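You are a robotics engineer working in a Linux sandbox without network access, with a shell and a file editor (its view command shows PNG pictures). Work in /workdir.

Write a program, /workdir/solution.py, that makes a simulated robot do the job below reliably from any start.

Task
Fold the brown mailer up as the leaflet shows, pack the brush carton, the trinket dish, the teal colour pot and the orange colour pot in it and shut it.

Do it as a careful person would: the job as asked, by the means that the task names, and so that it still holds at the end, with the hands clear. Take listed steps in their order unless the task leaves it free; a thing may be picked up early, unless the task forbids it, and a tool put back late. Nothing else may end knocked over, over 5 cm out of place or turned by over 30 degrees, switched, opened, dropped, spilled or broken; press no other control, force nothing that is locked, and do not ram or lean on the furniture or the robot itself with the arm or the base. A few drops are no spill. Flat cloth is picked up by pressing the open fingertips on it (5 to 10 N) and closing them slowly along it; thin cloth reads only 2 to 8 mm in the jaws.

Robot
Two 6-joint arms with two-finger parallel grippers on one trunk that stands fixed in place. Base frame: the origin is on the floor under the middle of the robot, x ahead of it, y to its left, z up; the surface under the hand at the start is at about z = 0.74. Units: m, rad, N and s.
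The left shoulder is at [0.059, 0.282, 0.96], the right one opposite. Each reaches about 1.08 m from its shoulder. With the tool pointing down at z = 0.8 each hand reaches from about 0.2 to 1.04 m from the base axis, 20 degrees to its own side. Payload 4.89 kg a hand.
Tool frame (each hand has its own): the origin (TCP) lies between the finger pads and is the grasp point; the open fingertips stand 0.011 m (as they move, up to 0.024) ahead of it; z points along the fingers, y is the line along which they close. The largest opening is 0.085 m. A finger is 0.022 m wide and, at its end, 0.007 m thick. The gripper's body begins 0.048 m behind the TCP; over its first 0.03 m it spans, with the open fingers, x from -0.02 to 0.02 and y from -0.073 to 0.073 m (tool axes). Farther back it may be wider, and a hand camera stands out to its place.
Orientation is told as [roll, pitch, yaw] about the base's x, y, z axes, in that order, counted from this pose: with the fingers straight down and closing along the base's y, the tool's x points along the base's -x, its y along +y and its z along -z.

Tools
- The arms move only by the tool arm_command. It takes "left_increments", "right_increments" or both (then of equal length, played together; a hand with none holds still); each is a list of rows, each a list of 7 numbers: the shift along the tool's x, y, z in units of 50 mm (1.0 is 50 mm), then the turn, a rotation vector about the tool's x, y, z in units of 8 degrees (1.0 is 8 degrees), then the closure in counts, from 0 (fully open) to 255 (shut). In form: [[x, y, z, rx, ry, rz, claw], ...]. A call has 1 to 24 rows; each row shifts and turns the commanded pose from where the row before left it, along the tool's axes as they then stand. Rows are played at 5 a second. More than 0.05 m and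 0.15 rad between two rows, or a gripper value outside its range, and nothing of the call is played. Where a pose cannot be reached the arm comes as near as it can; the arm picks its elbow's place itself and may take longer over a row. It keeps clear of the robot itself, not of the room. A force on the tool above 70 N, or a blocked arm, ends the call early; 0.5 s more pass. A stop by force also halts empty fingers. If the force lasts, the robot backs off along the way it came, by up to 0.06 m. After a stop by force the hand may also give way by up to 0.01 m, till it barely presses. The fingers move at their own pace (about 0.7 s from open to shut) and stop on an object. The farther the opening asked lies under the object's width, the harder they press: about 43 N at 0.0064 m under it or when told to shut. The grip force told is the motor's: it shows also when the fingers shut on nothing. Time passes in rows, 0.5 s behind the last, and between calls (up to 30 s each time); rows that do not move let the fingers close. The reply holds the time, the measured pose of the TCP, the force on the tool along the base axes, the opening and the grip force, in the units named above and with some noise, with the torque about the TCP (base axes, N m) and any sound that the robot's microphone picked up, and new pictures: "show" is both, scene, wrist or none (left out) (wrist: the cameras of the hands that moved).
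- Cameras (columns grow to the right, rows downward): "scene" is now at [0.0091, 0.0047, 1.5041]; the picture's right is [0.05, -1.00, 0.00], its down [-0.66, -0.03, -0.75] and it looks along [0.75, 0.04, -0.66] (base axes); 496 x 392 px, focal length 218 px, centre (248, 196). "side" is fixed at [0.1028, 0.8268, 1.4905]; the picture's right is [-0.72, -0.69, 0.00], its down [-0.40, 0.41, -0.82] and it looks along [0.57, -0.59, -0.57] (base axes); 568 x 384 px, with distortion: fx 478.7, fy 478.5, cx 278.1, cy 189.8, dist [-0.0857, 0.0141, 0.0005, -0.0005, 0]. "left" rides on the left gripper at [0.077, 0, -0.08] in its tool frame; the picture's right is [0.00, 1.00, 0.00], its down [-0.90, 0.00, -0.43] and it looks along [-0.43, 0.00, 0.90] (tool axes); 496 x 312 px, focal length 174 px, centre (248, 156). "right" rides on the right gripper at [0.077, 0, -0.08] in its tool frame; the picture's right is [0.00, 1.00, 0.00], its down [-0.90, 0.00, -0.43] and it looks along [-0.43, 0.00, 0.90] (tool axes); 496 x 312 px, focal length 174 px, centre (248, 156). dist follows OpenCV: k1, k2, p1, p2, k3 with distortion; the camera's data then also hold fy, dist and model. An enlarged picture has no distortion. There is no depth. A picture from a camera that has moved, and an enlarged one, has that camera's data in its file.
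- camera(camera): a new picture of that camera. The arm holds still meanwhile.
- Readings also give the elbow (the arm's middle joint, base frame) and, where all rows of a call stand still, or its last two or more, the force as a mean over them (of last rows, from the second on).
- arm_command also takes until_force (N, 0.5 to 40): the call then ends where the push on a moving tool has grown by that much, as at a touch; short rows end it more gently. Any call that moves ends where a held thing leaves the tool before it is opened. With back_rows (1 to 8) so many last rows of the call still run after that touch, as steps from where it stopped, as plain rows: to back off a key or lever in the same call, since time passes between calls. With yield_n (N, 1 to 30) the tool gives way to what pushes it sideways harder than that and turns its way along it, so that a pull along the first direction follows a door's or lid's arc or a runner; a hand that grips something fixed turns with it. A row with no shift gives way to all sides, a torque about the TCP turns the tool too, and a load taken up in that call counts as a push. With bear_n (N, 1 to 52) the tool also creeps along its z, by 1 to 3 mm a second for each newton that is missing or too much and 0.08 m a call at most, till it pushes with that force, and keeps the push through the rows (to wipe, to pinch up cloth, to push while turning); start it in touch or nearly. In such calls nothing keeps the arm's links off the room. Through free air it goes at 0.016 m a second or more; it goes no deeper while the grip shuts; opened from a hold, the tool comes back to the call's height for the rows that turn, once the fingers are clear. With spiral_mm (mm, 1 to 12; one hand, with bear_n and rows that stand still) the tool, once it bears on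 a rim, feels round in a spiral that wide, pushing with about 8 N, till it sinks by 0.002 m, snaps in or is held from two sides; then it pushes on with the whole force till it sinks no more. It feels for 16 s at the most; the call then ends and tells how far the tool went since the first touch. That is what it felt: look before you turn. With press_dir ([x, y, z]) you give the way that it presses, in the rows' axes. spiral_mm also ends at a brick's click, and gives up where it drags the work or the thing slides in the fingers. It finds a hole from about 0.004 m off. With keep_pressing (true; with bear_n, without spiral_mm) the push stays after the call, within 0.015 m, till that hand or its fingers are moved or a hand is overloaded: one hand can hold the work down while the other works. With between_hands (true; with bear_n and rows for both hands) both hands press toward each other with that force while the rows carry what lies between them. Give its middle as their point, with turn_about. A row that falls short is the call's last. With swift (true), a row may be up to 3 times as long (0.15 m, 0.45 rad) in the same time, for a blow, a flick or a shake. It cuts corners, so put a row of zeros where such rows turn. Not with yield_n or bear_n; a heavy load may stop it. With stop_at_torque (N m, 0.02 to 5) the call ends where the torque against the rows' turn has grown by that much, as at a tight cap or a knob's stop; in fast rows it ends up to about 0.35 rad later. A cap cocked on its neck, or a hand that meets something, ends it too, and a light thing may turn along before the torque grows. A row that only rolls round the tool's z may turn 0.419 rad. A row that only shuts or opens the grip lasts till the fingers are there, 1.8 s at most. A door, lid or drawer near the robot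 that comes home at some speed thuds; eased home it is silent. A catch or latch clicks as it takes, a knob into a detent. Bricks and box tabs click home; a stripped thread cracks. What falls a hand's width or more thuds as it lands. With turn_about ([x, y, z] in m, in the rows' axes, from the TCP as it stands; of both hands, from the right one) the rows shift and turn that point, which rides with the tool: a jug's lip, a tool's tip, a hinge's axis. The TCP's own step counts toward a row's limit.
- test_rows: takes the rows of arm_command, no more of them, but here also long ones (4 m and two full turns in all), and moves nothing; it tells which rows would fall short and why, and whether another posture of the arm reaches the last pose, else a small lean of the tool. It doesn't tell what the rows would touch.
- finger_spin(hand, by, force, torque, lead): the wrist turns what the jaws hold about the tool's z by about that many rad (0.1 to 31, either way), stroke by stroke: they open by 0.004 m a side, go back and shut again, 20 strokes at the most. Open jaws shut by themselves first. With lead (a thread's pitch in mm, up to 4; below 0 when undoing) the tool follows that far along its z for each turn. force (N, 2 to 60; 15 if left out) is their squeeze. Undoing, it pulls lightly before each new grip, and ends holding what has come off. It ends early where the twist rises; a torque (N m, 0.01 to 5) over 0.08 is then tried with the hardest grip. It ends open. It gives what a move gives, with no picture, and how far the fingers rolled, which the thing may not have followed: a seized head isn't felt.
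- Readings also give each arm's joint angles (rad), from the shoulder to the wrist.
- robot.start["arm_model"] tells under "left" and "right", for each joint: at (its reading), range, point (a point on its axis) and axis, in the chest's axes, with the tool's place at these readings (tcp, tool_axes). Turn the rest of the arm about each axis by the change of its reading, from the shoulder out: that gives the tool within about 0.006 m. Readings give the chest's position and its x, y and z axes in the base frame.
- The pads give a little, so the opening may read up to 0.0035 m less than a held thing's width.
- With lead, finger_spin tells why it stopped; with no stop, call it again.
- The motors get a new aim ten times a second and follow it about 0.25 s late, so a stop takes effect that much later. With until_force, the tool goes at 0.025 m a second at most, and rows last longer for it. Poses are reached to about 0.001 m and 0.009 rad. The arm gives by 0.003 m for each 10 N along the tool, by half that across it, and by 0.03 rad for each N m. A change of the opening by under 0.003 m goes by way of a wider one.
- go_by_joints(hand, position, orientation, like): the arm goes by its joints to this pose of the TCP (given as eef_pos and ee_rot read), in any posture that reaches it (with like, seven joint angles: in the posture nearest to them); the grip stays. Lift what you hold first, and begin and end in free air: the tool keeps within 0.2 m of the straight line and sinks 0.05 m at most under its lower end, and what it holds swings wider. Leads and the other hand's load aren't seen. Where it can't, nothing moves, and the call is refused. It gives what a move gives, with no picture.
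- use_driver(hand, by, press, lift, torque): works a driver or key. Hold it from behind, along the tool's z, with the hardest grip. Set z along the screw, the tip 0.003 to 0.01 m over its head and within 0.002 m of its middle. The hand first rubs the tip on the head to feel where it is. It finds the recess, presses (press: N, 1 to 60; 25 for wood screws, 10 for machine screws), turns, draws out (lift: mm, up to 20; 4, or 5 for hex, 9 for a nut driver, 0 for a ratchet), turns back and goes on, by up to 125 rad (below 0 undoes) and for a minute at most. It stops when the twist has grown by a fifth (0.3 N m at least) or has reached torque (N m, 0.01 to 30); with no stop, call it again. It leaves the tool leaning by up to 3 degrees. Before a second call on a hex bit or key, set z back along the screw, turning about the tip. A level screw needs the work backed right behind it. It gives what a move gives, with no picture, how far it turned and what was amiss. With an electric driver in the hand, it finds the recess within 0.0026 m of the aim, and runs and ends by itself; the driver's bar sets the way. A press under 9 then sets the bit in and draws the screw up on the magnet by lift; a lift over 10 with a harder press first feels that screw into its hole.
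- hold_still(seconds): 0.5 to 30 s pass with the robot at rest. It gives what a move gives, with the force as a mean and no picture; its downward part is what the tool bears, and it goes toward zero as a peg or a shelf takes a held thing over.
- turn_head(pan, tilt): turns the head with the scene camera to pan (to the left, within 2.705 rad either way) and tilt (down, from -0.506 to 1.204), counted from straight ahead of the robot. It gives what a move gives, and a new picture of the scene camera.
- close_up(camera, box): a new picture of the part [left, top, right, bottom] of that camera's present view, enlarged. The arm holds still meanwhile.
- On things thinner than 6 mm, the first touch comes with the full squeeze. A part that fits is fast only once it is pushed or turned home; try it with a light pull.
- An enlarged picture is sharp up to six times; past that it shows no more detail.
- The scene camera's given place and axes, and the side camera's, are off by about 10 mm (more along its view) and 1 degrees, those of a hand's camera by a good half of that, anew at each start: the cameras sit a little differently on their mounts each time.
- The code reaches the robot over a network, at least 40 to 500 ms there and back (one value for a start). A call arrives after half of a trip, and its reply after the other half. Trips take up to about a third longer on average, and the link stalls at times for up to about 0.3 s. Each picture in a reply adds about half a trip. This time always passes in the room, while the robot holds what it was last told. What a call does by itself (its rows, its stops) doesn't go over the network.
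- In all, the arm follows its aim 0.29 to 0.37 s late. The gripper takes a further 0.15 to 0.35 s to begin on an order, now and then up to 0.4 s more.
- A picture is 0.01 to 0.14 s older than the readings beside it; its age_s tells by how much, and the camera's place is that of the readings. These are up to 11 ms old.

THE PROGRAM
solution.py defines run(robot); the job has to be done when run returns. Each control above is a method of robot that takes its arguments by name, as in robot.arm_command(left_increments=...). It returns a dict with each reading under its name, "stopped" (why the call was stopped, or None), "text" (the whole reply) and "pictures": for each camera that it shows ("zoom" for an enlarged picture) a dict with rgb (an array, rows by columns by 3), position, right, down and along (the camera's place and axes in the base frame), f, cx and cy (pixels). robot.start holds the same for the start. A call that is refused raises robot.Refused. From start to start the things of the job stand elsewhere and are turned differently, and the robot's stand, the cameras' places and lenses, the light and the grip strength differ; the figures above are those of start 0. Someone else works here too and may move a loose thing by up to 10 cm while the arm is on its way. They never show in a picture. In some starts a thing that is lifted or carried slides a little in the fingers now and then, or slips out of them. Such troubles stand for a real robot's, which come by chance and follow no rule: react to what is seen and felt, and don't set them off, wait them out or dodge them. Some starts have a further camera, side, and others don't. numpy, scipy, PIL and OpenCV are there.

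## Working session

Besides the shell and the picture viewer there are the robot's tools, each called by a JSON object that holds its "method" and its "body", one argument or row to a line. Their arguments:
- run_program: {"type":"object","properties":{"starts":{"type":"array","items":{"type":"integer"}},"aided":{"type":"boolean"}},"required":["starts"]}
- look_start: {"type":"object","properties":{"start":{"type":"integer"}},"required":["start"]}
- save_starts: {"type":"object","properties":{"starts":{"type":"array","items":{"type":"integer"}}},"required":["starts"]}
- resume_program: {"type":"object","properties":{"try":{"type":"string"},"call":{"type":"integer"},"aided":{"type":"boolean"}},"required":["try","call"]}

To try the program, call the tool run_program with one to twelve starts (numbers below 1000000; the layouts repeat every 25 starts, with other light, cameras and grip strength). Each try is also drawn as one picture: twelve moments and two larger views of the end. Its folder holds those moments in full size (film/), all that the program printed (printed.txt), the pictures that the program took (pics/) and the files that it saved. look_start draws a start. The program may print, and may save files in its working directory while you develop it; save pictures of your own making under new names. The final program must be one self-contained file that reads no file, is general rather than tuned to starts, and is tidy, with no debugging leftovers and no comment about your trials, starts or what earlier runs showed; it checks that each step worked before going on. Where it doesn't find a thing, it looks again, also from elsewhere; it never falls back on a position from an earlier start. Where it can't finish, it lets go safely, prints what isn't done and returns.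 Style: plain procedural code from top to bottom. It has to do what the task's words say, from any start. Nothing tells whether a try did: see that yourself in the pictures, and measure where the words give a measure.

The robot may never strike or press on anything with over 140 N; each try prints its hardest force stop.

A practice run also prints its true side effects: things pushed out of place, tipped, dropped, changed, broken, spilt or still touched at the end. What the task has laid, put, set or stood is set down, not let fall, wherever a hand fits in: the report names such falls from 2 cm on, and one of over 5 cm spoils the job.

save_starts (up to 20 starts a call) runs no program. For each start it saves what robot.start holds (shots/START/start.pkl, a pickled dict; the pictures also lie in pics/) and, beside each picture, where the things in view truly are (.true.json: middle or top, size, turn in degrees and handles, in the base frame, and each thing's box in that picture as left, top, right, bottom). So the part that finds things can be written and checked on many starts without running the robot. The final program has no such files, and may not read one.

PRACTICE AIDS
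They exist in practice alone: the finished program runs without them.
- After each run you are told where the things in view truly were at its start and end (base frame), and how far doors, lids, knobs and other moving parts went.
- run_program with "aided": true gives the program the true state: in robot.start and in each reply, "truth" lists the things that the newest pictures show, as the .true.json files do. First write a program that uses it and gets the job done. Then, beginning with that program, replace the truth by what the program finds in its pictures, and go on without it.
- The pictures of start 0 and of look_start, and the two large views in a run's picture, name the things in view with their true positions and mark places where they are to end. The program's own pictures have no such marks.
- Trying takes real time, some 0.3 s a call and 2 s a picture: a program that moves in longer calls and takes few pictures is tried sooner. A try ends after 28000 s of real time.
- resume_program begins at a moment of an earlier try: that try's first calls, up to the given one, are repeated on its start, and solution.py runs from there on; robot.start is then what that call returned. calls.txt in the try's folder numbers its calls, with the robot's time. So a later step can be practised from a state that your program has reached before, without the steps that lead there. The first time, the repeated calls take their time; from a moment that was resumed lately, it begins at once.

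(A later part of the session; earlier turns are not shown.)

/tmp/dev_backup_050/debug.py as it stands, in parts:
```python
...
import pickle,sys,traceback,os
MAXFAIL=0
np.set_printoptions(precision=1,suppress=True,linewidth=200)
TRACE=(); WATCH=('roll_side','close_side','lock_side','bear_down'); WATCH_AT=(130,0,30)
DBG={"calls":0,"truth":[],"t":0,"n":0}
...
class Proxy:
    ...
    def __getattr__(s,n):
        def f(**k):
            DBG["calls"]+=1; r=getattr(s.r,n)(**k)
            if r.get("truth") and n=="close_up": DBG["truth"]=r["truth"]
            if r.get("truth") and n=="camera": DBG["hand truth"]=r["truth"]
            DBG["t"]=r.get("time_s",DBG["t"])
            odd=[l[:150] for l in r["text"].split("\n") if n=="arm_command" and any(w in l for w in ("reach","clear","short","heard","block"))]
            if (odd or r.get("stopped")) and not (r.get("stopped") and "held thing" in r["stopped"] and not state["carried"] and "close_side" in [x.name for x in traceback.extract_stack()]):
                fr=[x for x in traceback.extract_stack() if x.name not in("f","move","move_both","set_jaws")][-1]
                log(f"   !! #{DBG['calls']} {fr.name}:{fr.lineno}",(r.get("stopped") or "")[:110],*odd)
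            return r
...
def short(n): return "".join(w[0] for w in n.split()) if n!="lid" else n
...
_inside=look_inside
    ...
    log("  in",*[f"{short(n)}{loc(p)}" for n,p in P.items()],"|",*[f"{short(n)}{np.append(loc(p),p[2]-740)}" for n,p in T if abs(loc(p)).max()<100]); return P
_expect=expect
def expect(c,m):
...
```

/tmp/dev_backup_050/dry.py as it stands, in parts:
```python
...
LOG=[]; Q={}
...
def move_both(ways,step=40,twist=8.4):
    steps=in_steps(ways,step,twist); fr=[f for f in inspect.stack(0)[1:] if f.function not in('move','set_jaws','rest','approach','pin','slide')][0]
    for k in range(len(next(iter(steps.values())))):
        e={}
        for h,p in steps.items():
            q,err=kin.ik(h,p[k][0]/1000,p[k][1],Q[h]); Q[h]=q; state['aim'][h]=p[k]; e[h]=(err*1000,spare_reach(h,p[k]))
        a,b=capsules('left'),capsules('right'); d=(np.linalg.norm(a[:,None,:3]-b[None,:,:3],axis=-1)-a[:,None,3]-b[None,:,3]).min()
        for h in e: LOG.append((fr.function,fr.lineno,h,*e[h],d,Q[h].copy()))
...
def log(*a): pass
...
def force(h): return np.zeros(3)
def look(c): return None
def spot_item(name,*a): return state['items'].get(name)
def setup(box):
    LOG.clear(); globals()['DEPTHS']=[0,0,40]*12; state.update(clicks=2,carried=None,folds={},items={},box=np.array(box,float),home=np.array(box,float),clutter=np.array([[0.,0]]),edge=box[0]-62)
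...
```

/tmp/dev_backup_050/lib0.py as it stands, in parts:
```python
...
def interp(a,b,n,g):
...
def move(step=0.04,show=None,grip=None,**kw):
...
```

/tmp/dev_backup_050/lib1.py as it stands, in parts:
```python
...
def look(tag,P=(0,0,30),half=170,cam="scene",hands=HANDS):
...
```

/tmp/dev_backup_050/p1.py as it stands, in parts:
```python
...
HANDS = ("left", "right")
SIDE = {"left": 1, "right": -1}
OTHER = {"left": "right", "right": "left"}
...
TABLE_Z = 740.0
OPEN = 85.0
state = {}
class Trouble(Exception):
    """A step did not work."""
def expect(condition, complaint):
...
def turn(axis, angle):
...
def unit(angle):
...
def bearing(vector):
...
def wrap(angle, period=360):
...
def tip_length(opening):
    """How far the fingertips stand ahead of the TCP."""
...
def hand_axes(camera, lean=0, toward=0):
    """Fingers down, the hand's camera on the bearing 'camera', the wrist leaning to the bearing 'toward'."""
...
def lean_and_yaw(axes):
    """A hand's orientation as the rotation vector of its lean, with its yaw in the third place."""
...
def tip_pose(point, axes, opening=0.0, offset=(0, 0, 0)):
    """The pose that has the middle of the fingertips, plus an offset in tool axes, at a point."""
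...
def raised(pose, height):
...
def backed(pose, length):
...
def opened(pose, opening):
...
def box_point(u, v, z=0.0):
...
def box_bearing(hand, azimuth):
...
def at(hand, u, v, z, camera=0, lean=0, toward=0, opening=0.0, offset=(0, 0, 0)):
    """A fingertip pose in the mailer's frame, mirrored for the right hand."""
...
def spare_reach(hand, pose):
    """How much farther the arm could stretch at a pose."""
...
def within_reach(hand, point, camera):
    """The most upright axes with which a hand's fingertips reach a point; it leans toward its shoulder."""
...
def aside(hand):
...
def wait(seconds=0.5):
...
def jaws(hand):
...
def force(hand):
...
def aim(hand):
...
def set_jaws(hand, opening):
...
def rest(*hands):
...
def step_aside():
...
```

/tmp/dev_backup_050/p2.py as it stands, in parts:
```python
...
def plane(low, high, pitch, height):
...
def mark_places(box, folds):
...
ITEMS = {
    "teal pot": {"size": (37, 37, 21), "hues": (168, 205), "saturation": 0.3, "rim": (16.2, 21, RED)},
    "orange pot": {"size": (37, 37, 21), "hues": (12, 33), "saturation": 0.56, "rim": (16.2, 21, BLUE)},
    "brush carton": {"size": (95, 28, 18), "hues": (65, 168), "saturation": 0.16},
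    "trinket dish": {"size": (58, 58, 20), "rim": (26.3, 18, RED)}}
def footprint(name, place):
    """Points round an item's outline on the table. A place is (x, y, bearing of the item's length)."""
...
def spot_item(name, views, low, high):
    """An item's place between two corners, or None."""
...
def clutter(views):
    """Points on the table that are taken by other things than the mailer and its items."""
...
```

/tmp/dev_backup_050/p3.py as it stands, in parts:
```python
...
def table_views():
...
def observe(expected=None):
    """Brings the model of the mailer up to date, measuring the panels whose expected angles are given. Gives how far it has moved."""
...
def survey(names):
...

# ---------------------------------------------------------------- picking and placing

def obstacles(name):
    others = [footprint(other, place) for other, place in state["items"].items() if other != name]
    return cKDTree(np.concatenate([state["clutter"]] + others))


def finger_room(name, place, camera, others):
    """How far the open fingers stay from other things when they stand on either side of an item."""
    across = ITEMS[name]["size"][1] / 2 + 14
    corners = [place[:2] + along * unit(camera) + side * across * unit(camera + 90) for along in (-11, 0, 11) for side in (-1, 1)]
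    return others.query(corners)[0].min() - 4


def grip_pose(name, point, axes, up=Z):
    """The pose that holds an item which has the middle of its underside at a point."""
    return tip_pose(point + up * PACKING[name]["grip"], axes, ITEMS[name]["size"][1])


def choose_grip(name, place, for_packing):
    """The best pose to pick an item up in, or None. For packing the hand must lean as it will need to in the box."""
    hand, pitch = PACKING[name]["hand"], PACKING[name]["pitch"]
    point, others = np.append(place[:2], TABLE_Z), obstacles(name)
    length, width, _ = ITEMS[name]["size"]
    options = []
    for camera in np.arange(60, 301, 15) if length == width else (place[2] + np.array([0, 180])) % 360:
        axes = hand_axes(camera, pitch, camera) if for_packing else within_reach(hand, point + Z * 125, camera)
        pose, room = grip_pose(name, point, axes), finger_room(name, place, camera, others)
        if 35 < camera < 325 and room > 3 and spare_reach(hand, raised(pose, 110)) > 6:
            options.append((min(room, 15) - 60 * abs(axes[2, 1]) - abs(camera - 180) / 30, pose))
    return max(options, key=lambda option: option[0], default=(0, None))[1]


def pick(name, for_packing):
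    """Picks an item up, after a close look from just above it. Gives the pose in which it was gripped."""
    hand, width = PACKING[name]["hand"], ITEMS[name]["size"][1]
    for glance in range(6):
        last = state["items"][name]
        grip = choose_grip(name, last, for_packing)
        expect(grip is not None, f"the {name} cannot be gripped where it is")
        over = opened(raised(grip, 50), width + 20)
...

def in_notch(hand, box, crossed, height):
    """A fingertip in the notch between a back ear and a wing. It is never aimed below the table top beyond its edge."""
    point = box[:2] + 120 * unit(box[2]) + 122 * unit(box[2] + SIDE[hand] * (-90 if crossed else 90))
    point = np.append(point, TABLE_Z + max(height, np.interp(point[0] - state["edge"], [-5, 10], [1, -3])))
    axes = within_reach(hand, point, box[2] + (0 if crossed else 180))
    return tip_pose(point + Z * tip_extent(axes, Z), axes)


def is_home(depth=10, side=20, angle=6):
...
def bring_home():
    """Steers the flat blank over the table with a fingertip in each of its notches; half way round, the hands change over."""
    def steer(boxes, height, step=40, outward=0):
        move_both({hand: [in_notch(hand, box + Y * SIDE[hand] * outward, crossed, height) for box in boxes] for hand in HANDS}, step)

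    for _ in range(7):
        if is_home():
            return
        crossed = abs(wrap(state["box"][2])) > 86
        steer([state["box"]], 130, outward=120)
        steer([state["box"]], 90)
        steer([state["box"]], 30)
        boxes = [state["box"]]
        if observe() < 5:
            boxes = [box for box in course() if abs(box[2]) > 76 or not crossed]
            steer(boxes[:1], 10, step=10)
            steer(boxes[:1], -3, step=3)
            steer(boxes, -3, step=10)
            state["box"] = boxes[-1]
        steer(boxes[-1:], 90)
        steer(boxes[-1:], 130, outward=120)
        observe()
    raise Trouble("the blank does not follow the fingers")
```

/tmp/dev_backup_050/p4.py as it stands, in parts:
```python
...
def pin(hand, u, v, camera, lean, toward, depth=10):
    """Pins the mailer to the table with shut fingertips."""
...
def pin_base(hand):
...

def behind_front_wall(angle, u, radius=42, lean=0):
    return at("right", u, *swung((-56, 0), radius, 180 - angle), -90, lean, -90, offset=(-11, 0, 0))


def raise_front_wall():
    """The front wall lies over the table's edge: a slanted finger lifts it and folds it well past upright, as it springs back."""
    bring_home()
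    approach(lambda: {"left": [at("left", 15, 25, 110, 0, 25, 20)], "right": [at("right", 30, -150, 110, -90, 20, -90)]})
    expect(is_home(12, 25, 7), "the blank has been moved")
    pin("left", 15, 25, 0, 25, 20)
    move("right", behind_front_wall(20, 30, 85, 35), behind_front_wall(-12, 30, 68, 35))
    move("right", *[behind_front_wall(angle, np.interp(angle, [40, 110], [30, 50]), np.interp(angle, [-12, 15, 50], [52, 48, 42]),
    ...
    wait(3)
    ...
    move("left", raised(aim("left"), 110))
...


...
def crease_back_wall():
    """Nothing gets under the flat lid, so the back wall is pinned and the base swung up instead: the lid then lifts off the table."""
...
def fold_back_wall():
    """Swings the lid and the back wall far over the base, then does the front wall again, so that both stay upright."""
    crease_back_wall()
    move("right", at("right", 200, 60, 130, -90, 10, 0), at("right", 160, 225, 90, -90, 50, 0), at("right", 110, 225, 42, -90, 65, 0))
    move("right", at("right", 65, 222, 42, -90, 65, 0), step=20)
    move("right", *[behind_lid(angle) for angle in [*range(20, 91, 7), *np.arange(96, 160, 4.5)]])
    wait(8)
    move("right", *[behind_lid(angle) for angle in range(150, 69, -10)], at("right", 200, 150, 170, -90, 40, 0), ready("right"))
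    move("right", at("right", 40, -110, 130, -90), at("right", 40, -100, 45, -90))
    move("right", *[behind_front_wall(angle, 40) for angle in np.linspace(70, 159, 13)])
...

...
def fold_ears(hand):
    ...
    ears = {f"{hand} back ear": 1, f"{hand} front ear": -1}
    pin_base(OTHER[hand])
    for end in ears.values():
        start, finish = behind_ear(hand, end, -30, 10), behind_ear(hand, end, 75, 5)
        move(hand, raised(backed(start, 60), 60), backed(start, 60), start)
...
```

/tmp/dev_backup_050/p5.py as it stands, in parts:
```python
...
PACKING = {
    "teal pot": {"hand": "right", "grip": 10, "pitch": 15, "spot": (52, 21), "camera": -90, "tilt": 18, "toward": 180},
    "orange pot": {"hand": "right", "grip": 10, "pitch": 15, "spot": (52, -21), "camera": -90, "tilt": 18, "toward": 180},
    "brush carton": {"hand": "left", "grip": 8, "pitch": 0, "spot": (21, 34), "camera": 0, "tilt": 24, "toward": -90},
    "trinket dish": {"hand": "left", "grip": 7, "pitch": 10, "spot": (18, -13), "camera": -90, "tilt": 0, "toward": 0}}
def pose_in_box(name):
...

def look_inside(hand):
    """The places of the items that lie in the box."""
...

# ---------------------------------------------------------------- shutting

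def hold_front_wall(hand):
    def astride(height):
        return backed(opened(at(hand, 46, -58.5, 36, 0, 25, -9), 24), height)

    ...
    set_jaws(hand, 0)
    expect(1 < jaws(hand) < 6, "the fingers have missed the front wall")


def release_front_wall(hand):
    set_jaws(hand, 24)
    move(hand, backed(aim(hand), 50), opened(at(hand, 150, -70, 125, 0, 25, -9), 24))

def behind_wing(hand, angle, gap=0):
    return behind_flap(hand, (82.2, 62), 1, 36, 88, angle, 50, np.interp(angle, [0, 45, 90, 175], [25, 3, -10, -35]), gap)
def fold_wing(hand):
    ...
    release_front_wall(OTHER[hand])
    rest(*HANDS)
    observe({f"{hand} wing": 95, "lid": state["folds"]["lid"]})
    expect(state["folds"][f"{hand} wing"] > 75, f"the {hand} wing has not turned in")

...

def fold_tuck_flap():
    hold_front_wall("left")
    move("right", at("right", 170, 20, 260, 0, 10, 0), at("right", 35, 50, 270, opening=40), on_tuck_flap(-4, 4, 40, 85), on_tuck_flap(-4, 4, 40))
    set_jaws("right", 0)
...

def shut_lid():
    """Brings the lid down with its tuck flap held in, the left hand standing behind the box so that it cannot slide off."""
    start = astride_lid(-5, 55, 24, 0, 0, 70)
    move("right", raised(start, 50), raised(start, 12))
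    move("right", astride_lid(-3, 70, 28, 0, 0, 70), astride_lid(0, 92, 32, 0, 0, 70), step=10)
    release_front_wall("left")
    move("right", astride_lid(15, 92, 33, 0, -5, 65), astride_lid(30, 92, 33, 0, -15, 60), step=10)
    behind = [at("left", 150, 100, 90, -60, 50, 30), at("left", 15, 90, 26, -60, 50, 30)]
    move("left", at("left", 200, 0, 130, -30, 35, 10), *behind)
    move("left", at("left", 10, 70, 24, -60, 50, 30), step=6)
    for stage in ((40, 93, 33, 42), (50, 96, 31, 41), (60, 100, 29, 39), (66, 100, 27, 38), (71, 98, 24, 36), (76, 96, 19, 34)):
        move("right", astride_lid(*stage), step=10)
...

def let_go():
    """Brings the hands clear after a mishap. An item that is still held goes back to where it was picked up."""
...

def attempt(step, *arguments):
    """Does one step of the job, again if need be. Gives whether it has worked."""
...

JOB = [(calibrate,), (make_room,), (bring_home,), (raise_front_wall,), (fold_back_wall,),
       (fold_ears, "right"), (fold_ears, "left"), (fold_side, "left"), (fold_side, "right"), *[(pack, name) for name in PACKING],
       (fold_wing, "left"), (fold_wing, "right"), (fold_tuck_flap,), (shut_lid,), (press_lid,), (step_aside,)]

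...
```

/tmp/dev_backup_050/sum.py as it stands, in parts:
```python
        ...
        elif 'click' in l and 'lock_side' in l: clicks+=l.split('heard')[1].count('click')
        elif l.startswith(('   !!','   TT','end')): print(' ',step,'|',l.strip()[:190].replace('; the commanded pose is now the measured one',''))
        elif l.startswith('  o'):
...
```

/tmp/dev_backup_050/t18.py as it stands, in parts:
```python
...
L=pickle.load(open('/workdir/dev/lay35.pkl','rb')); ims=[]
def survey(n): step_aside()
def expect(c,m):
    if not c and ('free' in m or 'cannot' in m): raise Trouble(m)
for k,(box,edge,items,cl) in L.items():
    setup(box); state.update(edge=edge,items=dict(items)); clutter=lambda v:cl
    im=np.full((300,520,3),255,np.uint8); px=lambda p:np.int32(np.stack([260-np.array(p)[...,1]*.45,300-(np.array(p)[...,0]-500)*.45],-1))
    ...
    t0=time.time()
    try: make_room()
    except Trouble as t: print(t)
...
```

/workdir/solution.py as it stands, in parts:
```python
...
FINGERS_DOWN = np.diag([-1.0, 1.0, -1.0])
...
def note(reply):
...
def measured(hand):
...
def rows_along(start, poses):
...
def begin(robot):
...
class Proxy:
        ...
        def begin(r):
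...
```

```bash
cd /workdir/dev && python3 - <<'E'
import re
s=open('p3.py').read()
a=s.index('# ---------------------------------------------------------------- picking and placing')
head=s[:a]
body='''# ---------------------------------------------------------------- picking and placing

def standing(height):
    """Where the mailer rises above a height."""
    points = mark_places(state["box"], state["folds"])[0]
    return points[points[:, 2] > TABLE_Z + height, :2]


def obstacles(name):
    others = [footprint(other, place) for other, place in state["items"].items() if other != name]
    return cKDTree(np.concatenate([state["clutter"], standing(15), *others]))


def finger_room(name, place, camera, others):
    """How far the open fingers stay from other things when they stand on either side of an item."""
    across = ITEMS[name]["size"][1] / 2 + 14
    corners = [place[:2] + along * unit(camera) + side * across * unit(camera + 90) for along in (-11, 0, 11) for side in (-1, 1)]
    return others.query(corners)[0].min() - 4


def body_room(pose, flaps):
    """How far the gripper's body and its camera stay from the standing flaps."""
    parts = pose[0] + np.array([(0, -35, -60), (0, 35, -60), (0, 0, -130), (70, 0, -90)]) @ pose[1].T
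    return np.linalg.norm(flaps[:, None] - parts[:, :2], axis=-1).min(initial=100) - 35


def lane(hand, pose):
    """A pose shifted outward, if need be, to where the hand passes the box and its wings."""
    return pose[0] + Y * SIDE[hand] * max(0, 255 - SIDE[hand] * (pose[0][1] - state["home"][1])), pose[1], pose[2]


def grip_pose(name, point, axes, up=Z):
    """The pose that holds an item which has the middle of its underside at a point."""
    return tip_pose(point + up * PACKING[name]["grip"], axes, ITEMS[name]["size"][1])


def choose_grip(name, place, for_packing):
    """The best pose to pick an item up in, or None. For packing the hand must lean as it will need to in the box."""
    hand, pitch = PACKING[name]["hand"], PACKING[name]["pitch"]
    point, others, flaps = np.append(place[:2], TABLE_Z), obstacles(name), standing(62)
    length, width, _ = ITEMS[name]["size"]
    options = []
    for camera in np.arange(60, 301, 15) if length == width else (place[2] + np.array([0, 180])) % 360:
        axes = hand_axes(camera, pitch, camera) if for_packing else within_reach(hand, point + Z * 125, camera)
        pose = grip_pose(name, point, axes)
        room = min(finger_room(name, place, camera, others) + (0 if for_packing else 15), body_room(pose, flaps))
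        if 35 < camera < 325 and room > 3 and spare_reach(hand, raised(pose, 110)) > 6:
            options.append((min(room, 15 if for_packing else 30) - 60 * abs(axes[2, 1]) - abs(camera - 180) / 30, pose))
    return max(options, key=lambda option: option[0], default=(0, None))[1]


def look_down(name, over):
    """An item's place as seen from just above it, or from higher up where glare hides it."""
    hand, last = PACKING[name]["hand"], state["items"][name]
    for height in (0, 60):
        move(hand, raised(over, height))
        place = spot_item(name, [look(hand)], last[:2] - 110, last[:2] + 110)
        if place is not None:
            return place
    raise Trouble(f"the {name} is not where it was")


def pick(name, for_packing):
    """Picks an item up; close beside something low, it takes a higher grip. Gives the pose in which it was gripped."""
    hand, width = PACKING[name]["hand"], ITEMS[name]["size"][1]
    for glance in range(6):
        last = state["items"][name]
        grip = choose_grip(name, last, for_packing)
        expect(grip is not None, f"the {name} cannot be gripped where it is")
        high = opened(raised(grip, 110), width + 20)
        if glance == 0:
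            move(hand, lane(hand, high), high)
        place = state["items"][name] = look_down(name, raised(high, -60))
        twist = wrap(place[2] - last[2], 180)
        if np.linalg.norm(place[:2] - last[:2]) > 5 or abs(twist) > 6:
            continue

        tight = finger_room(name, place, bearing(grip[1][:, 0]), obstacles(name)) < 0
        grip = grip_pose(name, np.append(place[:2], TABLE_Z + 4 * tight), turn(Z, twist) @ grip[1])
        grip = opened(grip, width + (9 if tight else 20))
        move(hand, raised(grip, 22), grip, step=12)
        if force(hand)[2] < 6:
            set_jaws(hand, width - 8)
            if abs(jaws(hand) - width) < 4.5:
                state["carried"] = name, aim(hand)
                return aim(hand)
            set_jaws(hand, grip[2])
        move(hand, raised(grip, 50))
    raise Trouble(f"the fingers keep missing the {name}")


def carry(hand, *poses):
    """Takes what the hand holds low over the table, round the box, to the first pose and on through the others."""
    poses = [opened(pose, aim(hand)[2]) for pose in poses]
    lifted = raised(aim(hand), 35)
    move(hand, lifted, lane(hand, lifted), *poses, step=25)


def put_down(name, pose):
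    hand, width = PACKING[name]["hand"], ITEMS[name]["size"][1]
    move(hand, opened(raised(pose, 12), width - 8), step=20)
    move(hand, opened(pose, width - 8), step=4)
    expect(jaws(hand) > width - 6, f"the {name} has slipped out")
    state["carried"] = None
    set_jaws(hand, jaws(hand) + 9)
    move(hand, raised(aim(hand), 25), step=15)


# ---------------------------------------------------------------- making room

def take_stock():
    """Finds the things on the table and the box's home: at the near edge, its lid away from the robot, clear of the clutter."""
    survey(ITEMS)
    observe()
    state["clutter"] = clutter(table_views())
    x = state["edge"] + 62
    beside = state["clutter"][state["clutter"][:, 0] < x + 290, 1]
    y = max(range(-40, 41, 10), key=lambda y: abs(beside - y).min(initial=380) - abs(y) / 2)
    state["home"] = np.array([x, y, 0.0])


def course():
    """The places that the blank passes on its way home: straight to where there is room to turn, then round."""
    x, y, _ = state["home"]
    heading = wrap(state["box"][2])
    turning = [(x + np.interp(abs(angle), [0, 45, 76, 92], [50, 60, 60, 78]), np.interp(abs(angle), [20, 70], [y, 0]), angle)
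               for angle in np.linspace(heading, 0, 2 + int(abs(heading) / 3))]
    middles = np.concatenate([np.linspace((*box_point(0, 50)[:2], heading), turning[0], 8), turning[1:]])
    return [np.append(middle[:2] - 50 * unit(middle[2]), middle[2]) for middle in middles]


def needed_ground():
    """Points that the blank sweeps over on its way home, or that the hands need for folding it there."""
    x, y, _ = state["home"]
    swept = [mark_places(box, state["folds"])[0][:, :2] for box in course()]
    worked = [plane((x - 70, y - side), (x + depth, y + side + 1), 10, 0)[..., :2].reshape(-1, 2) for side, depth in ((250, 31), (200, 171))]
    return cKDTree(np.concatenate(swept + worked))


def free_places(name):
    """The places from which an item can be packed later, the roomy ones first and of those the nearest."""
    here, others, ground = state["items"][name], obstacles(name), needed_ground()
    xs = np.arange(state["edge"] + ITEMS[name]["size"][0] / 2 + 20, 980, 10)
    places = [np.array([x, SIDE[PACKING[name]["hand"]] * y, 0]) for x in xs for y in range(180, 480, 10)]
    for margin in (32, 24):
        for place in sorted(places, key=lambda place: np.linalg.norm(place[:2] - here[:2])):
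            outline = footprint(name, place)
            if (ground.query(outline)[0].min() > margin and others.query(outline)[0].min() > margin
                    and finger_room(name, place, 180, others) > 8 and choose_grip(name, place + (12, 0, 0), True) is not None):
                yield place


def park(name):
    """Moves an item to a free place; a long one is laid straight."""
    hand, (length, width, _) = PACKING[name]["hand"], ITEMS[name]["size"]
    grip = pick(name, False)
    spin = turn(Z, -lean_and_yaw(grip[1])[2] if length > width else 0)
    offset = spin @ (grip[0] - np.append(state["items"][name][:2], 0))
    downs = ((np.append(place[:2], 1) + offset, spin @ grip[1], grip[2]) for place in free_places(name))
    down = next((pose for pose in downs if spare_reach(hand, raised(pose, 115)) > 10), None)
    expect(down is not None, f"there is no free place for the {name}")
    carry(hand, lane(hand, raised(down, 35)), raised(down, 35))
    put_down(name, down)
    move(hand, raised(aim(hand), 90))


def clear_away(name):
    """Parks an item, or first a neighbour that leaves the fingers no room."""
    outline = cKDTree(footprint(name, state["items"][name]))
    close = [other for other, place in state["items"].items()
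             if other != name and outline.query(footprint(other, place))[0].min() < 20 and choose_grip(other, place, False) is not None]
    park(min(close + [name], key=lambda item: ITEMS[item]["size"][0] - ITEMS[item]["size"][1]))


def make_room():
    """Parks the items that are in the way or cannot be packed from where they lie."""
    for _ in range(8):
        survey(state["items"])
        observe()
        ground = needed_ground()
        awkward = [name for name, place in state["items"].items()
                   if ground.query(footprint(name, place))[0].min() < 16 or choose_grip(name, place, True) is None]
        if not awkward:
            return
        clear_away(awkward[0])
    raise Trouble("the table cannot be cleared")


'''
tail=s[s.index('def in_notch'):]
tail=tail.replace('''        steer([state["box"]], 130, outward=120)
        steer([state["box"]], 90)
        steer([state["box"]], 30)
''','''        for height, outward in hops:
            steer([state["box"]], height, outward=outward)
''').replace('''        steer(boxes[-1:], 90)
        steer(boxes[-1:], 130, outward=120)
''','''        for height, outward in hops[::-1]:
            steer(boxes[-1:], height, outward=outward)
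''').replace('''    for _ in range(7):
        if is_home():''','''    hops = (80, 130), (45, 30), (30, 0)
    for _ in range(7):
        if is_home():''')
open('p3.py','w').write(head+body+tail)
E
sed -n '/^def in_notch/,$p' p3.py
```

```text
def in_notch(hand, box, crossed, height):
    """A fingertip in the notch between a back ear and a wing. It is never aimed below the table top beyond its edge."""
    point = box[:2] + 120 * unit(box[2]) + 122 * unit(box[2] + SIDE[hand] * (-90 if crossed else 90))
    point = np.append(point, TABLE_Z + max(height, np.interp(point[0] - state["edge"], [-5, 10], [1, -3])))
    axes = within_reach(hand, point, box[2] + (0 if crossed else 180))
    return tip_pose(point + Z * tip_extent(axes, Z), axes)


def is_home(depth=10, side=20, angle=6):
    error = state["box"] - state["home"]
    return abs(error[0]) < depth and abs(error[1]) < side and abs(wrap(error[2])) < angle


def bring_home():
    """Steers the flat blank over the table with a fingertip in each of its notches; half way round, the hands change over."""
    def steer(boxes, height, step=40, outward=0):
        move_both({hand: [in_notch(hand, box + Y * SIDE[hand] * outward, crossed, height) for box in boxes] for hand in HANDS}, step)

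    hops = (80, 130), (45, 30), (30, 0)
    for _ in range(7):
        if is_home():
            return
        crossed = abs(wrap(state["box"][2])) > 86
        for height, outward in hops:
            steer([state["box"]], height, outward=outward)
        boxes = [state["box"]]
        if observe() < 5:
            boxes = [box for box in course() if abs(box[2]) > 76 or not crossed]
            steer(boxes[:1], 10, step=10)
            steer(boxes[:1], -3, step=3)
            steer(boxes, -3, step=10)
            state["box"] = boxes[-1]
        for height, outward in hops[::-1]:
            steer(boxes[-1:], height, outward=outward)
        observe()
    raise Trouble("the blank does not follow the fingers")
```

```bash
cd /workdir/dev && python3 - <<'E'
def sub(f,*pairs):
    s=open(f).read()
    for a,b in pairs:
        assert s.count(a)==1,(f,a,s.count(a)); s=s.replace(a,b)
    open(f,'w').write(s)
sub('p3.py',('''    """Parks an item, or first a neighbour that leaves the fingers no room."""''','''    """Parks an item. A long one, which can be gripped only one way, is first rid of a close neighbour."""'''),
 ('min(close + [name], key','min([name] + close, key'))
s=open('p5.py').read()
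hold=s[s.index('def hold_front_wall'):s.index('def behind_wing')]
s=s.replace(hold,'')
a,b=s.index('def look_inside'),s.index('# ---------------------------------------------------------------- shutting')
s=s[:a]+'''def is_in_box(place):
    offset, heading = place[:2] - state["box"][:2], state["box"][2]
    return abs(offset @ unit(heading + 90)) < 80 and abs(offset @ unit(heading)) < 50


def is_seen_inside(name):
    """Looks into the box, and again from another side if glare hides the item."""
    hand, middle = PACKING[name]["hand"], state["box"][:2]
    for u, v in ((70, -28), (110, -65)):
        move(hand, at(hand, u, v, 130, 180, 20, 0))
        wait()
        place = spot_item(name, [look(hand)], middle - (65, 95), middle + (65, 95))
        if place is not None and is_in_box(place):
            return True
    return False


def put_in(name):
    hand, (u, v) = PACKING[name]["hand"], PACKING[name]["spot"]
    grip = pick(name, True)
    camera = box_bearing(hand, PACKING[name]["camera"])
    carry(hand, grip_pose(name, box_point(SIDE[hand] * 235, 0, 35), hand_axes(camera, PACKING[name]["pitch"], camera)))
    observe()
    down = pose_in_box(name)
    above = box_point(SIDE[hand] * u / 2, min(v, 0) - 10, 108), down[1], grip[2]
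    move(hand, (box_point(SIDE[hand] * 175, -15, 108), down[1], grip[2]), above, opened(raised(down, 50), grip[2]), step=25)
    put_down(name, down)
    move(hand, opened(above, aim(hand)[2]), step=20)
    inside = is_seen_inside(name)
    rest(hand)
    return inside


def pack(name):
    for _ in range(4):
        survey(state["items"])
        observe()
        place = state["items"][name]
        if not is_in_box(place) and choose_grip(name, place, True) is None:
            clear_away(name)
        elif is_in_box(place) or put_in(name):
            del state["items"][name]
            return
    raise Trouble(f"the {name} is not in the box")


'''+s[b:]
open('p5.py','w').write(s)
hold=hold.replace('''def hold_front_wall(hand):
''','''def hold_front_wall(hand):
    """Takes hold of the standing front wall and, if the box has been moved, slides it home."""
''').replace('''missed the front wall")
''','''missed the front wall")
    if not is_home(25, 40, 10):
        state["box"] = state["home"]
        move(hand, opened(astride(0), 0), step=10, twist=3)
''')
sub('p4.py',('def behind_front_wall',hold+'''def get_set(*panels):
    """Before a fold: the items out of the way, the box at home, the hands beside it and the panels' angles known."""
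    make_room()
    if not is_home(25, 40, 10):
        hold_front_wall("left")
        release_front_wall("left")
    rest(*HANDS)
    observe({name: state["folds"].get(name, 0) for name in panels})


def behind_front_wall'''),
('''springs back."""
    bring_home()
''','''springs back."""
    make_room()
    bring_home()
'''),
('''stay upright."""
    crease_back_wall()
''','''stay upright."""
    get_set("back wall")
    if state["folds"]["back wall"] < 12:
        crease_back_wall()
    else:
        move("left", at("left", 130, -5, 100, 0, 35, 0))
        pin("left", 130, -5, 0, 35, 0, depth=7)
'''),
('''    pin_base(OTHER[hand])
    for end in ears.values():
''','''    get_set(*ears)
    pin_base(OTHER[hand])
    for end in (end for name, end in ears.items() if state["folds"][name] <= 55):
'''),
('''    pin_base(OTHER[hand])
    if state["folds"].setdefault(f"{hand} outer wall", 0) < 25:
''','''    get_set(f"{hand} outer wall")
    pin_base(OTHER[hand])
    if state["folds"][f"{hand} outer wall"] < 25:
'''))
s=open('p5.py').read()
a,b=s.index('def let_go'),s.index('def attempt')
s=s[:a]+'''def put_back():
    """Takes an item that is still held back to where it was picked up."""
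    if state["carried"]:
        (name, grip), state["carried"] = state["carried"], None
        hand = PACKING[name]["hand"]
        if jaws(hand) > grip[2] + 3:
            high = raised(aim(hand), max(0, TABLE_Z + 110 - aim(hand)[0][2]))
            move(hand, high, lane(hand, high), lane(hand, raised(grip, 60)), raised(grip, 60), step=25)
            put_down(name, grip)


def withdraw(hand):
    """Opens a hand that holds something, backs it out along its fingers and takes it up and to its own side."""
    if jaws(hand) > aim(hand)[2] + 1:
        set_jaws(hand, min(jaws(hand) + 22, OPEN))
    if aim(hand)[0][2] < TABLE_Z + 160:
        tries(move, hand, backed(aim(hand), 60))
        position, axes, opening = raised(aim(hand), max(0, TABLE_Z + 190 - aim(hand)[0][2]))
        tries(move, hand, (position + Y * SIDE[hand] * 50, axes, opening))
    move(hand, opened(aside(hand), aim(hand)[2]))


def let_go():
    """Brings the hands clear after a mishap."""
    tries(wait)
    tries(put_back)
    for hand in sorted(HANDS, key=lambda hand: -aim(hand)[0][2]):
        any(tries(withdraw, hand) for _ in range(3))


def tries(action, *arguments):
    """Gives whether an action has worked, and says why if not."""
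    try:
        action(*arguments)
        return True
    except (Trouble, state["robot"].Refused) as trouble:
        print(f"{action.__name__}: {trouble}")
        return False


def attempt(step, *arguments):
    """Does one step of the job, again if need be. Gives whether it has worked."""
    for _ in range(4):
        if tries(step, *arguments):
            return True
        let_go()
    return False


'''+s[s.index('JOB = '):]
open('p5.py','w').write(s)
sub('p5.py',('''JOB = [(calibrate,), (make_room,), (bring_home,), (raise_front_wall,)''','''JOB = [(calibrate,), (take_stock,), (make_room,), (bring_home,), (raise_front_wall,)'''),
('(fold_tuck_flap,), (shut_lid,), ','(shut_lid,), '),
('''def fold_tuck_flap():
    hold_front_wall("left")
''','''def fold_tuck_flap():
'''),
('''def shut_lid():
    """Brings''','''def lower_lid():
    """Brings'''),
('''    rest(*HANDS)
    state["folds"]["tuck flap"] = 92
''','''

def shut_lid():
    expect(state["folds"]["lid"] < 25, "the lid stands half shut")
    hold_front_wall("left")
    if state["folds"].get("tuck flap", 0) < 30:
        fold_tuck_flap()
    lower_lid()
    rest(*HANDS)
    state["folds"]["tuck flap"] = 92
'''))
E
grep -n "look_inside\|_inside" debug.py; sed -n '/^def fold_tuck_flap/,/^def press_lid/p' p5.py
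```

```text
57:_inside=look_inside
58:def look_inside(hand):
59:    P=_inside(hand); loc=lambda p:np.array([(p[:2]-state["box"][:2])@unit(state["box"][2]+90),(p[:2]-state["box"][:2])@unit(state["box"][2])])
def fold_tuck_flap():
    move("right", at("right", 170, 20, 260, 0, 10, 0), at("right", 35, 50, 270, opening=40), on_tuck_flap(-4, 4, 40, 85), on_tuck_flap(-4, 4, 40))
    set_jaws("right", 0)
    expect(1 < jaws("right") < 6, "the fingers have missed the tuck flap")
    move("right", *[on_tuck_flap(np.interp(angle, [0, 105], [-4, -14]), angle) for angle in np.linspace(5, 105, 15)])
    wait(1)
    move("right", *[on_tuck_flap(np.interp(angle, [55, 105], [-4, -14]), angle) for angle in np.linspace(98, 57, 7)])
    set_jaws("right", 40)
    move("right", on_tuck_flap(-4, 57, 40, 80))
    state["folds"]["tuck flap"] = 53


def lower_lid():
    """Brings the lid down with its tuck flap held in, the left hand standing behind the box so that it cannot slide off."""
    start = astride_lid(-5, 55, 24, 0, 0, 70)
    move("right", raised(start, 50), raised(start, 12))
    move("right", astride_lid(-3, 70, 28, 0, 0, 70), astride_lid(0, 92, 32, 0, 0, 70), step=10)
    release_front_wall("left")
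    move("right", astride_lid(15, 92, 33, 0, -5, 65), astride_lid(30, 92, 33, 0, -15, 60), step=10)
    behind = [at("left", 150, 100, 90, -60, 50, 30), at("left", 15, 90, 26, -60, 50, 30)]
    move("left", at("left", 200, 0, 130, -30, 35, 10), *behind)
    move("left", at("left", 10, 70, 24, -60, 50, 30), step=6)
    for stage in ((40, 93, 33, 42), (50, 96, 31, 41), (60, 100, 29, 39), (66, 100, 27, 38), (71, 98, 24, 36), (76, 96, 19, 34)):
        move("right", astride_lid(*stage), step=10)
    set_jaws("right", 60)
    move("right", raised(aim("right"), 60))
    move("left", *behind[::-1])


def shut_lid():
    expect(state["folds"]["lid"] < 25, "the lid stands half shut")
    hold_front_wall("left")
    if state["folds"].get("tuck flap", 0) < 30:
        fold_tuck_flap()
    lower_lid()
    rest(*HANDS)
    state["folds"]["tuck flap"] = 92
    observe({"lid": 76})
    expect(state["folds"]["lid"] > 66, "the tuck flap has not gone in")


def press_lid():
```

```bash
cd /workdir/dev && python3 - <<'E'
def sub(f,*pairs):
    s=open(f).read()
    for a,b in pairs:
        assert s.count(a)==1,(f,a,s.count(a)); s=s.replace(a,b)
    open(f,'w').write(s)
sub('p5.py',('''    expect(state["folds"]["lid"] < 25, "the lid stands half shut")
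''','''    get_set("lid")
    expect(state["folds"]["lid"] < 25, "the lid stands half shut")
'''))
s=open('debug.py').read()
a,b=s.index('_inside=look_inside'),s.index('_expect=expect')
s=s[:a]+'''_inside=is_seen_inside
def is_seen_inside(name):
    P=_inside(name); loc=lambda p:np.array([(p[:2]-state["box"][:2])@unit(state["box"][2]+90),(p[:2]-state["box"][:2])@unit(state["box"][2])])
    T=[(t["name"],np.array(t["centre"])*1000) for t in DBG.get("hand truth",[]) if "centre" in t and t["name"] in("colour pot","brush carton","trinket dish")]
    log("  in",P,"|",*[f"{short(n)}{np.append(loc(p),p[2]-740)}" for n,p in T if abs(loc(p)).max()<100]); return P
_park=park
def park(name):
    log("   PP park",name,state["items"][name]); _park(name)
_pick=pick
def pick(name,fp):
    g=_pick(name,fp); log("   pick",name,state["items"][name],f"cam {bearing(g[1][:,0]):.0f} z{g[0][2]-740:.0f} w{jaws(PACKING[name]['hand']):.1f}"); return g
'''+s[b:]
s=s.replace('MAXFAIL=0','MAXFAIL=3').replace("WATCH=('roll_side','close_side','lock_side','bear_down')","WATCH=()")
s=s.replace('''            DBG["t"]=''','''            for t in r.get("truth") or []:
                if t["name"] in("colour pot","brush carton","trinket dish") and "centre" in t:
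                    c=np.array(t["centre"])*1000; K=DBG.setdefault("known",{}).setdefault(t["name"],[])
                    if all(np.linalg.norm(c-q)>8 for q in K):
                        if DBG["calls"]>5 and not state["carried"] and not is_in_box(c): log(f"   MM #{DBG['calls']} {t['name']} now at",c,{k:v for k,v in t.items() if k not in("name","centre","size","box")})
                        K.append(c)
            DBG["t"]=''')
open('debug.py','w').write(s)
sub('sum.py',("l.startswith(('   !!','   TT','end'))","l.startswith(('   !!','   TT','   MM','   PP','end'))"))
sub('dry.py',("def look(c): return None","def look(c): return None\ndef survey(n): step_aside()\ndef is_seen_inside(n): return True"),("d<15","d<28"),("JOB[3:]","JOB[4:]"),
  ("'approach','pin','slide'","'approach','pin','slide','steer','carry'"))
sub('t18.py',("try: make_room()","try: take_stock(); make_room()"),("def survey(n): step_aside()\n",""),("    bring_home()\n","    bring_home()\n    state['folds'].update({'back wall':86,'front wall':85,**{f'{h} {p}':90 for h in HANDS for p in('outer wall','wall top','inner wall','front ear','back ear')}})\n"),
 ("clutter=lambda v:cl","clutter=lambda v:cl; table_views=lambda:0"))
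sub('dry.py',("def survey(n): step_aside()","def survey(n): step_aside()\n_park=park\ndef park(name):\n    _park(name); h=PACKING[name]['hand']; p=aim(h); state['items'][name]=np.r_[(p[0]+p[1][:,2]*tip_length(ITEMS[name]['size'][1]))[:2],0]"))
E
time python3 dry.py; time python3 t18.py
```

```text
the fingers keep missing the teal pot
1 [656.   0.   0.] 189 
the fingers keep missing the brush carton
the fingers keep missing the teal pot
3 [708. -40.   0.] 468 
the fingers keep missing the trinket dish
the fingers keep missing the teal pot
5 [658.   0.   0.] 447 
the fingers keep missing the brush carton
the fingers keep missing the teal pot
6 [708. -40.   0.] 429 
the fingers keep missing the teal pot
the fingers keep missing the teal pot
7 [708. -30.   0.] 440 
the fingers keep missing the teal pot
the fingers keep missing the teal pot
9 [658.   0.   0.] 272 
the fingers keep missing the teal pot
the fingers keep missing the teal pot
10 [708.  30.   0.] 260 
the fingers keep missing the brush carton
the fingers keep missing the teal pot
11 [706. -30.   0.] 419 
the fingers keep missing the brush carton
the fingers keep missing the teal pot
13 [658.   0.   0.] 446 
the fingers keep missing the teal pot
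14 [658.  30.   0.] 207 
the fingers keep missing the trinket dish
the fingers keep missing the teal pot
15 [658. -40.   0.] 261 
the fingers keep missing the teal pot
16 [658. -40.   0.] 172 Traceback (most recent call last):
  File "/workdir/dev/dry.py", line 46, in <module>
    for step,*a in JOB[4:]: step(*a)
                            ~~~~^^^^
  File "<string>", line 63, in pack
  File "<string>", line 42, in put_in
  File "<string>", line 169, in pick
Trouble: the fingers keep missing the teal pot

real	0m3.206s
user	0m2.672s
sys	0m0.125s

real	0m12.787s
user	0m12.444s
sys	0m0.083s
```

```bash
cd /workdir/dev && sed -i "s/^def look(c): return None/def look(c): return None\ndef jaws(h): return aim(h)[2]+8\ndef bear_down(h,n): pass/" dry.py && time python3 dry.py; time python3 t18.py
```

```text
(657, 0, 0) 1840 
(707, 0, 0) 1836 
(712, 40, 2) 1869 fold_ears:179r[  0.  -1. 173.]
(712, -40, -2) 1913 fold_ears:179l[  0.  -1. 173.]
(652, 40, 0) 1840 
min spare with ok ik 56.53103414131192
1 [656.   0.   0.] 414 
3 [708. -40.   0.] 683 
5 [658.   0.   0.] 649 
6 [708. -40.   0.] 713 
7 [708. -30.   0.] 660 
9 [658.   0.   0.] 527 
10 [708.  30.   0.] 533 
11 [706. -30.   0.] 683 
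13 [658.   0.   0.] 653 
14 [658.  30.   0.] 433 
15 [658. -40.   0.] 458 
16 [658. -40.   0.] 401 
real	0m16.883s
user	0m16.427s
sys	0m0.104s

real	0m17.687s
user	0m17.516s
sys	0m0.080s
```

```bash
cd /workdir/dev && cat > t23.py <<'E'
exec(open('/workdir/dev/dry.py').read().split("if __name__")[0])
for box in ((708,40,0),(708,-40,0),(722,55,4),(722,-55,-4),(722,55,-4),(722,-55,4)):
    setup(box); state['items']={}
    for step,*a in JOB[4:10]+JOB[14:]: step(*a)
    out={}
    for f,l,h,err,sp,d,q in LOG:
        if sp<25: out[(f,l,h[0])]=min(out.get((f,l,h[0]),99),round(sp))
    print(box,out)
E
python3 t23.py; sed -n '179p' p4.py
```

```text
(708, 40, 0) {('crease_back_wall', 122, 'r'): 13, ('fold_ears', 179, 'r'): 15, ('fold_ears', 179, 'l'): 25, ('lower_lid', 122, 'r'): 12}
(708, -40, 0) {('fold_ears', 179, 'r'): 25, ('fold_ears', 179, 'l'): 15}
(722, 55, 4) {('crease_back_wall', 122, 'r'): -14, ('crease_back_wall', 124, 'r'): 12, ('fold_back_wall', 143, 'r'): 0, ('fold_back_wall', 144, 'r'): -2, ('fold_back_wall', 145, 'r'): -1, ('fold_ears', 179, 'r'): -25, ('fold_ears', 180, 'r'): 14, ('fold_wing', 79, 'r'): 22, ('fold_tuck_flap', 108, 'r'): 12, ('lower_lid', 122, 'r'): -10, ('lower_lid', 123, 'r'): 9, ('lower_lid', 125, 'r'): 23}
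(722, -55, -4) {('fold_ears', 179, 'l'): -25, ('fold_ears', 180, 'l'): 14, ('fold_wing', 79, 'l'): 22, ('lower_lid', 127, 'l'): -2, ('lower_lid', 128, 'l'): 2, ('lower_lid', 133, 'l'): -2, ('shut_lid', 143, 'l'): 18}
(722, 55, -4) {('crease_back_wall', 122, 'r'): 2, ('fold_ears', 179, 'r'): 23, ('fold_ears', 179, 'l'): -10, ('fold_tuck_flap', 108, 'r'): 21, ('lower_lid', 122, 'r'): -4, ('lower_lid', 123, 'r'): 15, ('lower_lid', 127, 'l'): 10, ('lower_lid', 133, 'l'): 10}
(722, -55, 4) {('fold_back_wall', 143, 'r'): 5, ('fold_back_wall', 144, 'r'): 8, ('fold_back_wall', 145, 'r'): 12, ('fold_ears', 179, 'r'): -10, ('fold_ears', 179, 'l'): 23}
        move(hand, raised(backed(start, 60), 60), backed(start, 60), start)
```

View /workdir/view/m.png

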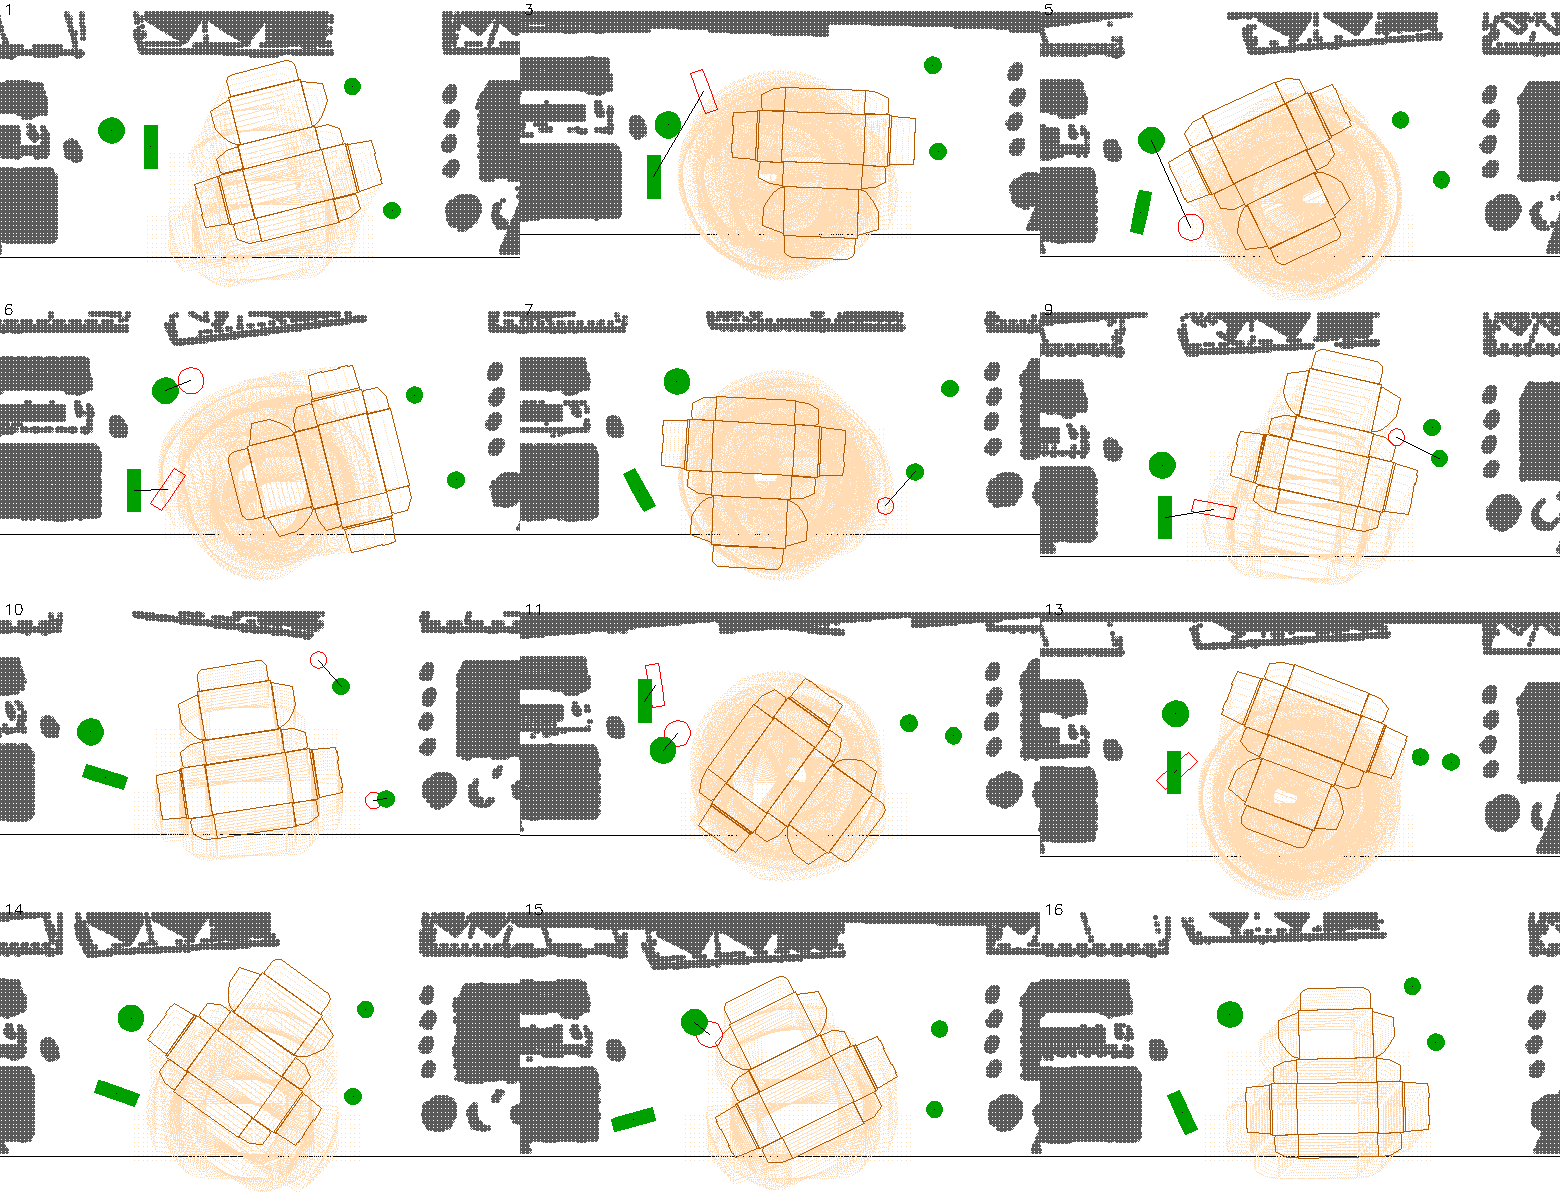

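```bash
cd /workdir && cat dev/p[0-9]*.py > solution.py && cat >> solution.py <<'E'

def run(robot):
    np.set_printoptions(precision=1,suppress=True)
    begin(robot); h="right"
    P=lambda x,z=250:tip_pose(np.array([x,-100.,TABLE_Z+z]),FINGERS_DOWN)
    move(h,P(720))
    def raw(*xs):
        poses=[P(x) for x in xs]; r=note(robot.arm_command(right_increments=rows_along(aim(h),poses))); state["aim"][h]=poses[-1]
        print(xs,measured(h)[0]-aim(h)[0],[l for l in r["text"].split("\n") if "reach" in l or "stopped" in l])
    raw(760,800,840,860,840,800,760)
    raw(720)
    raw(760,800,840,860)
    raw(820,780,740)
    raw(720)
E
```

```text
(no output)
```

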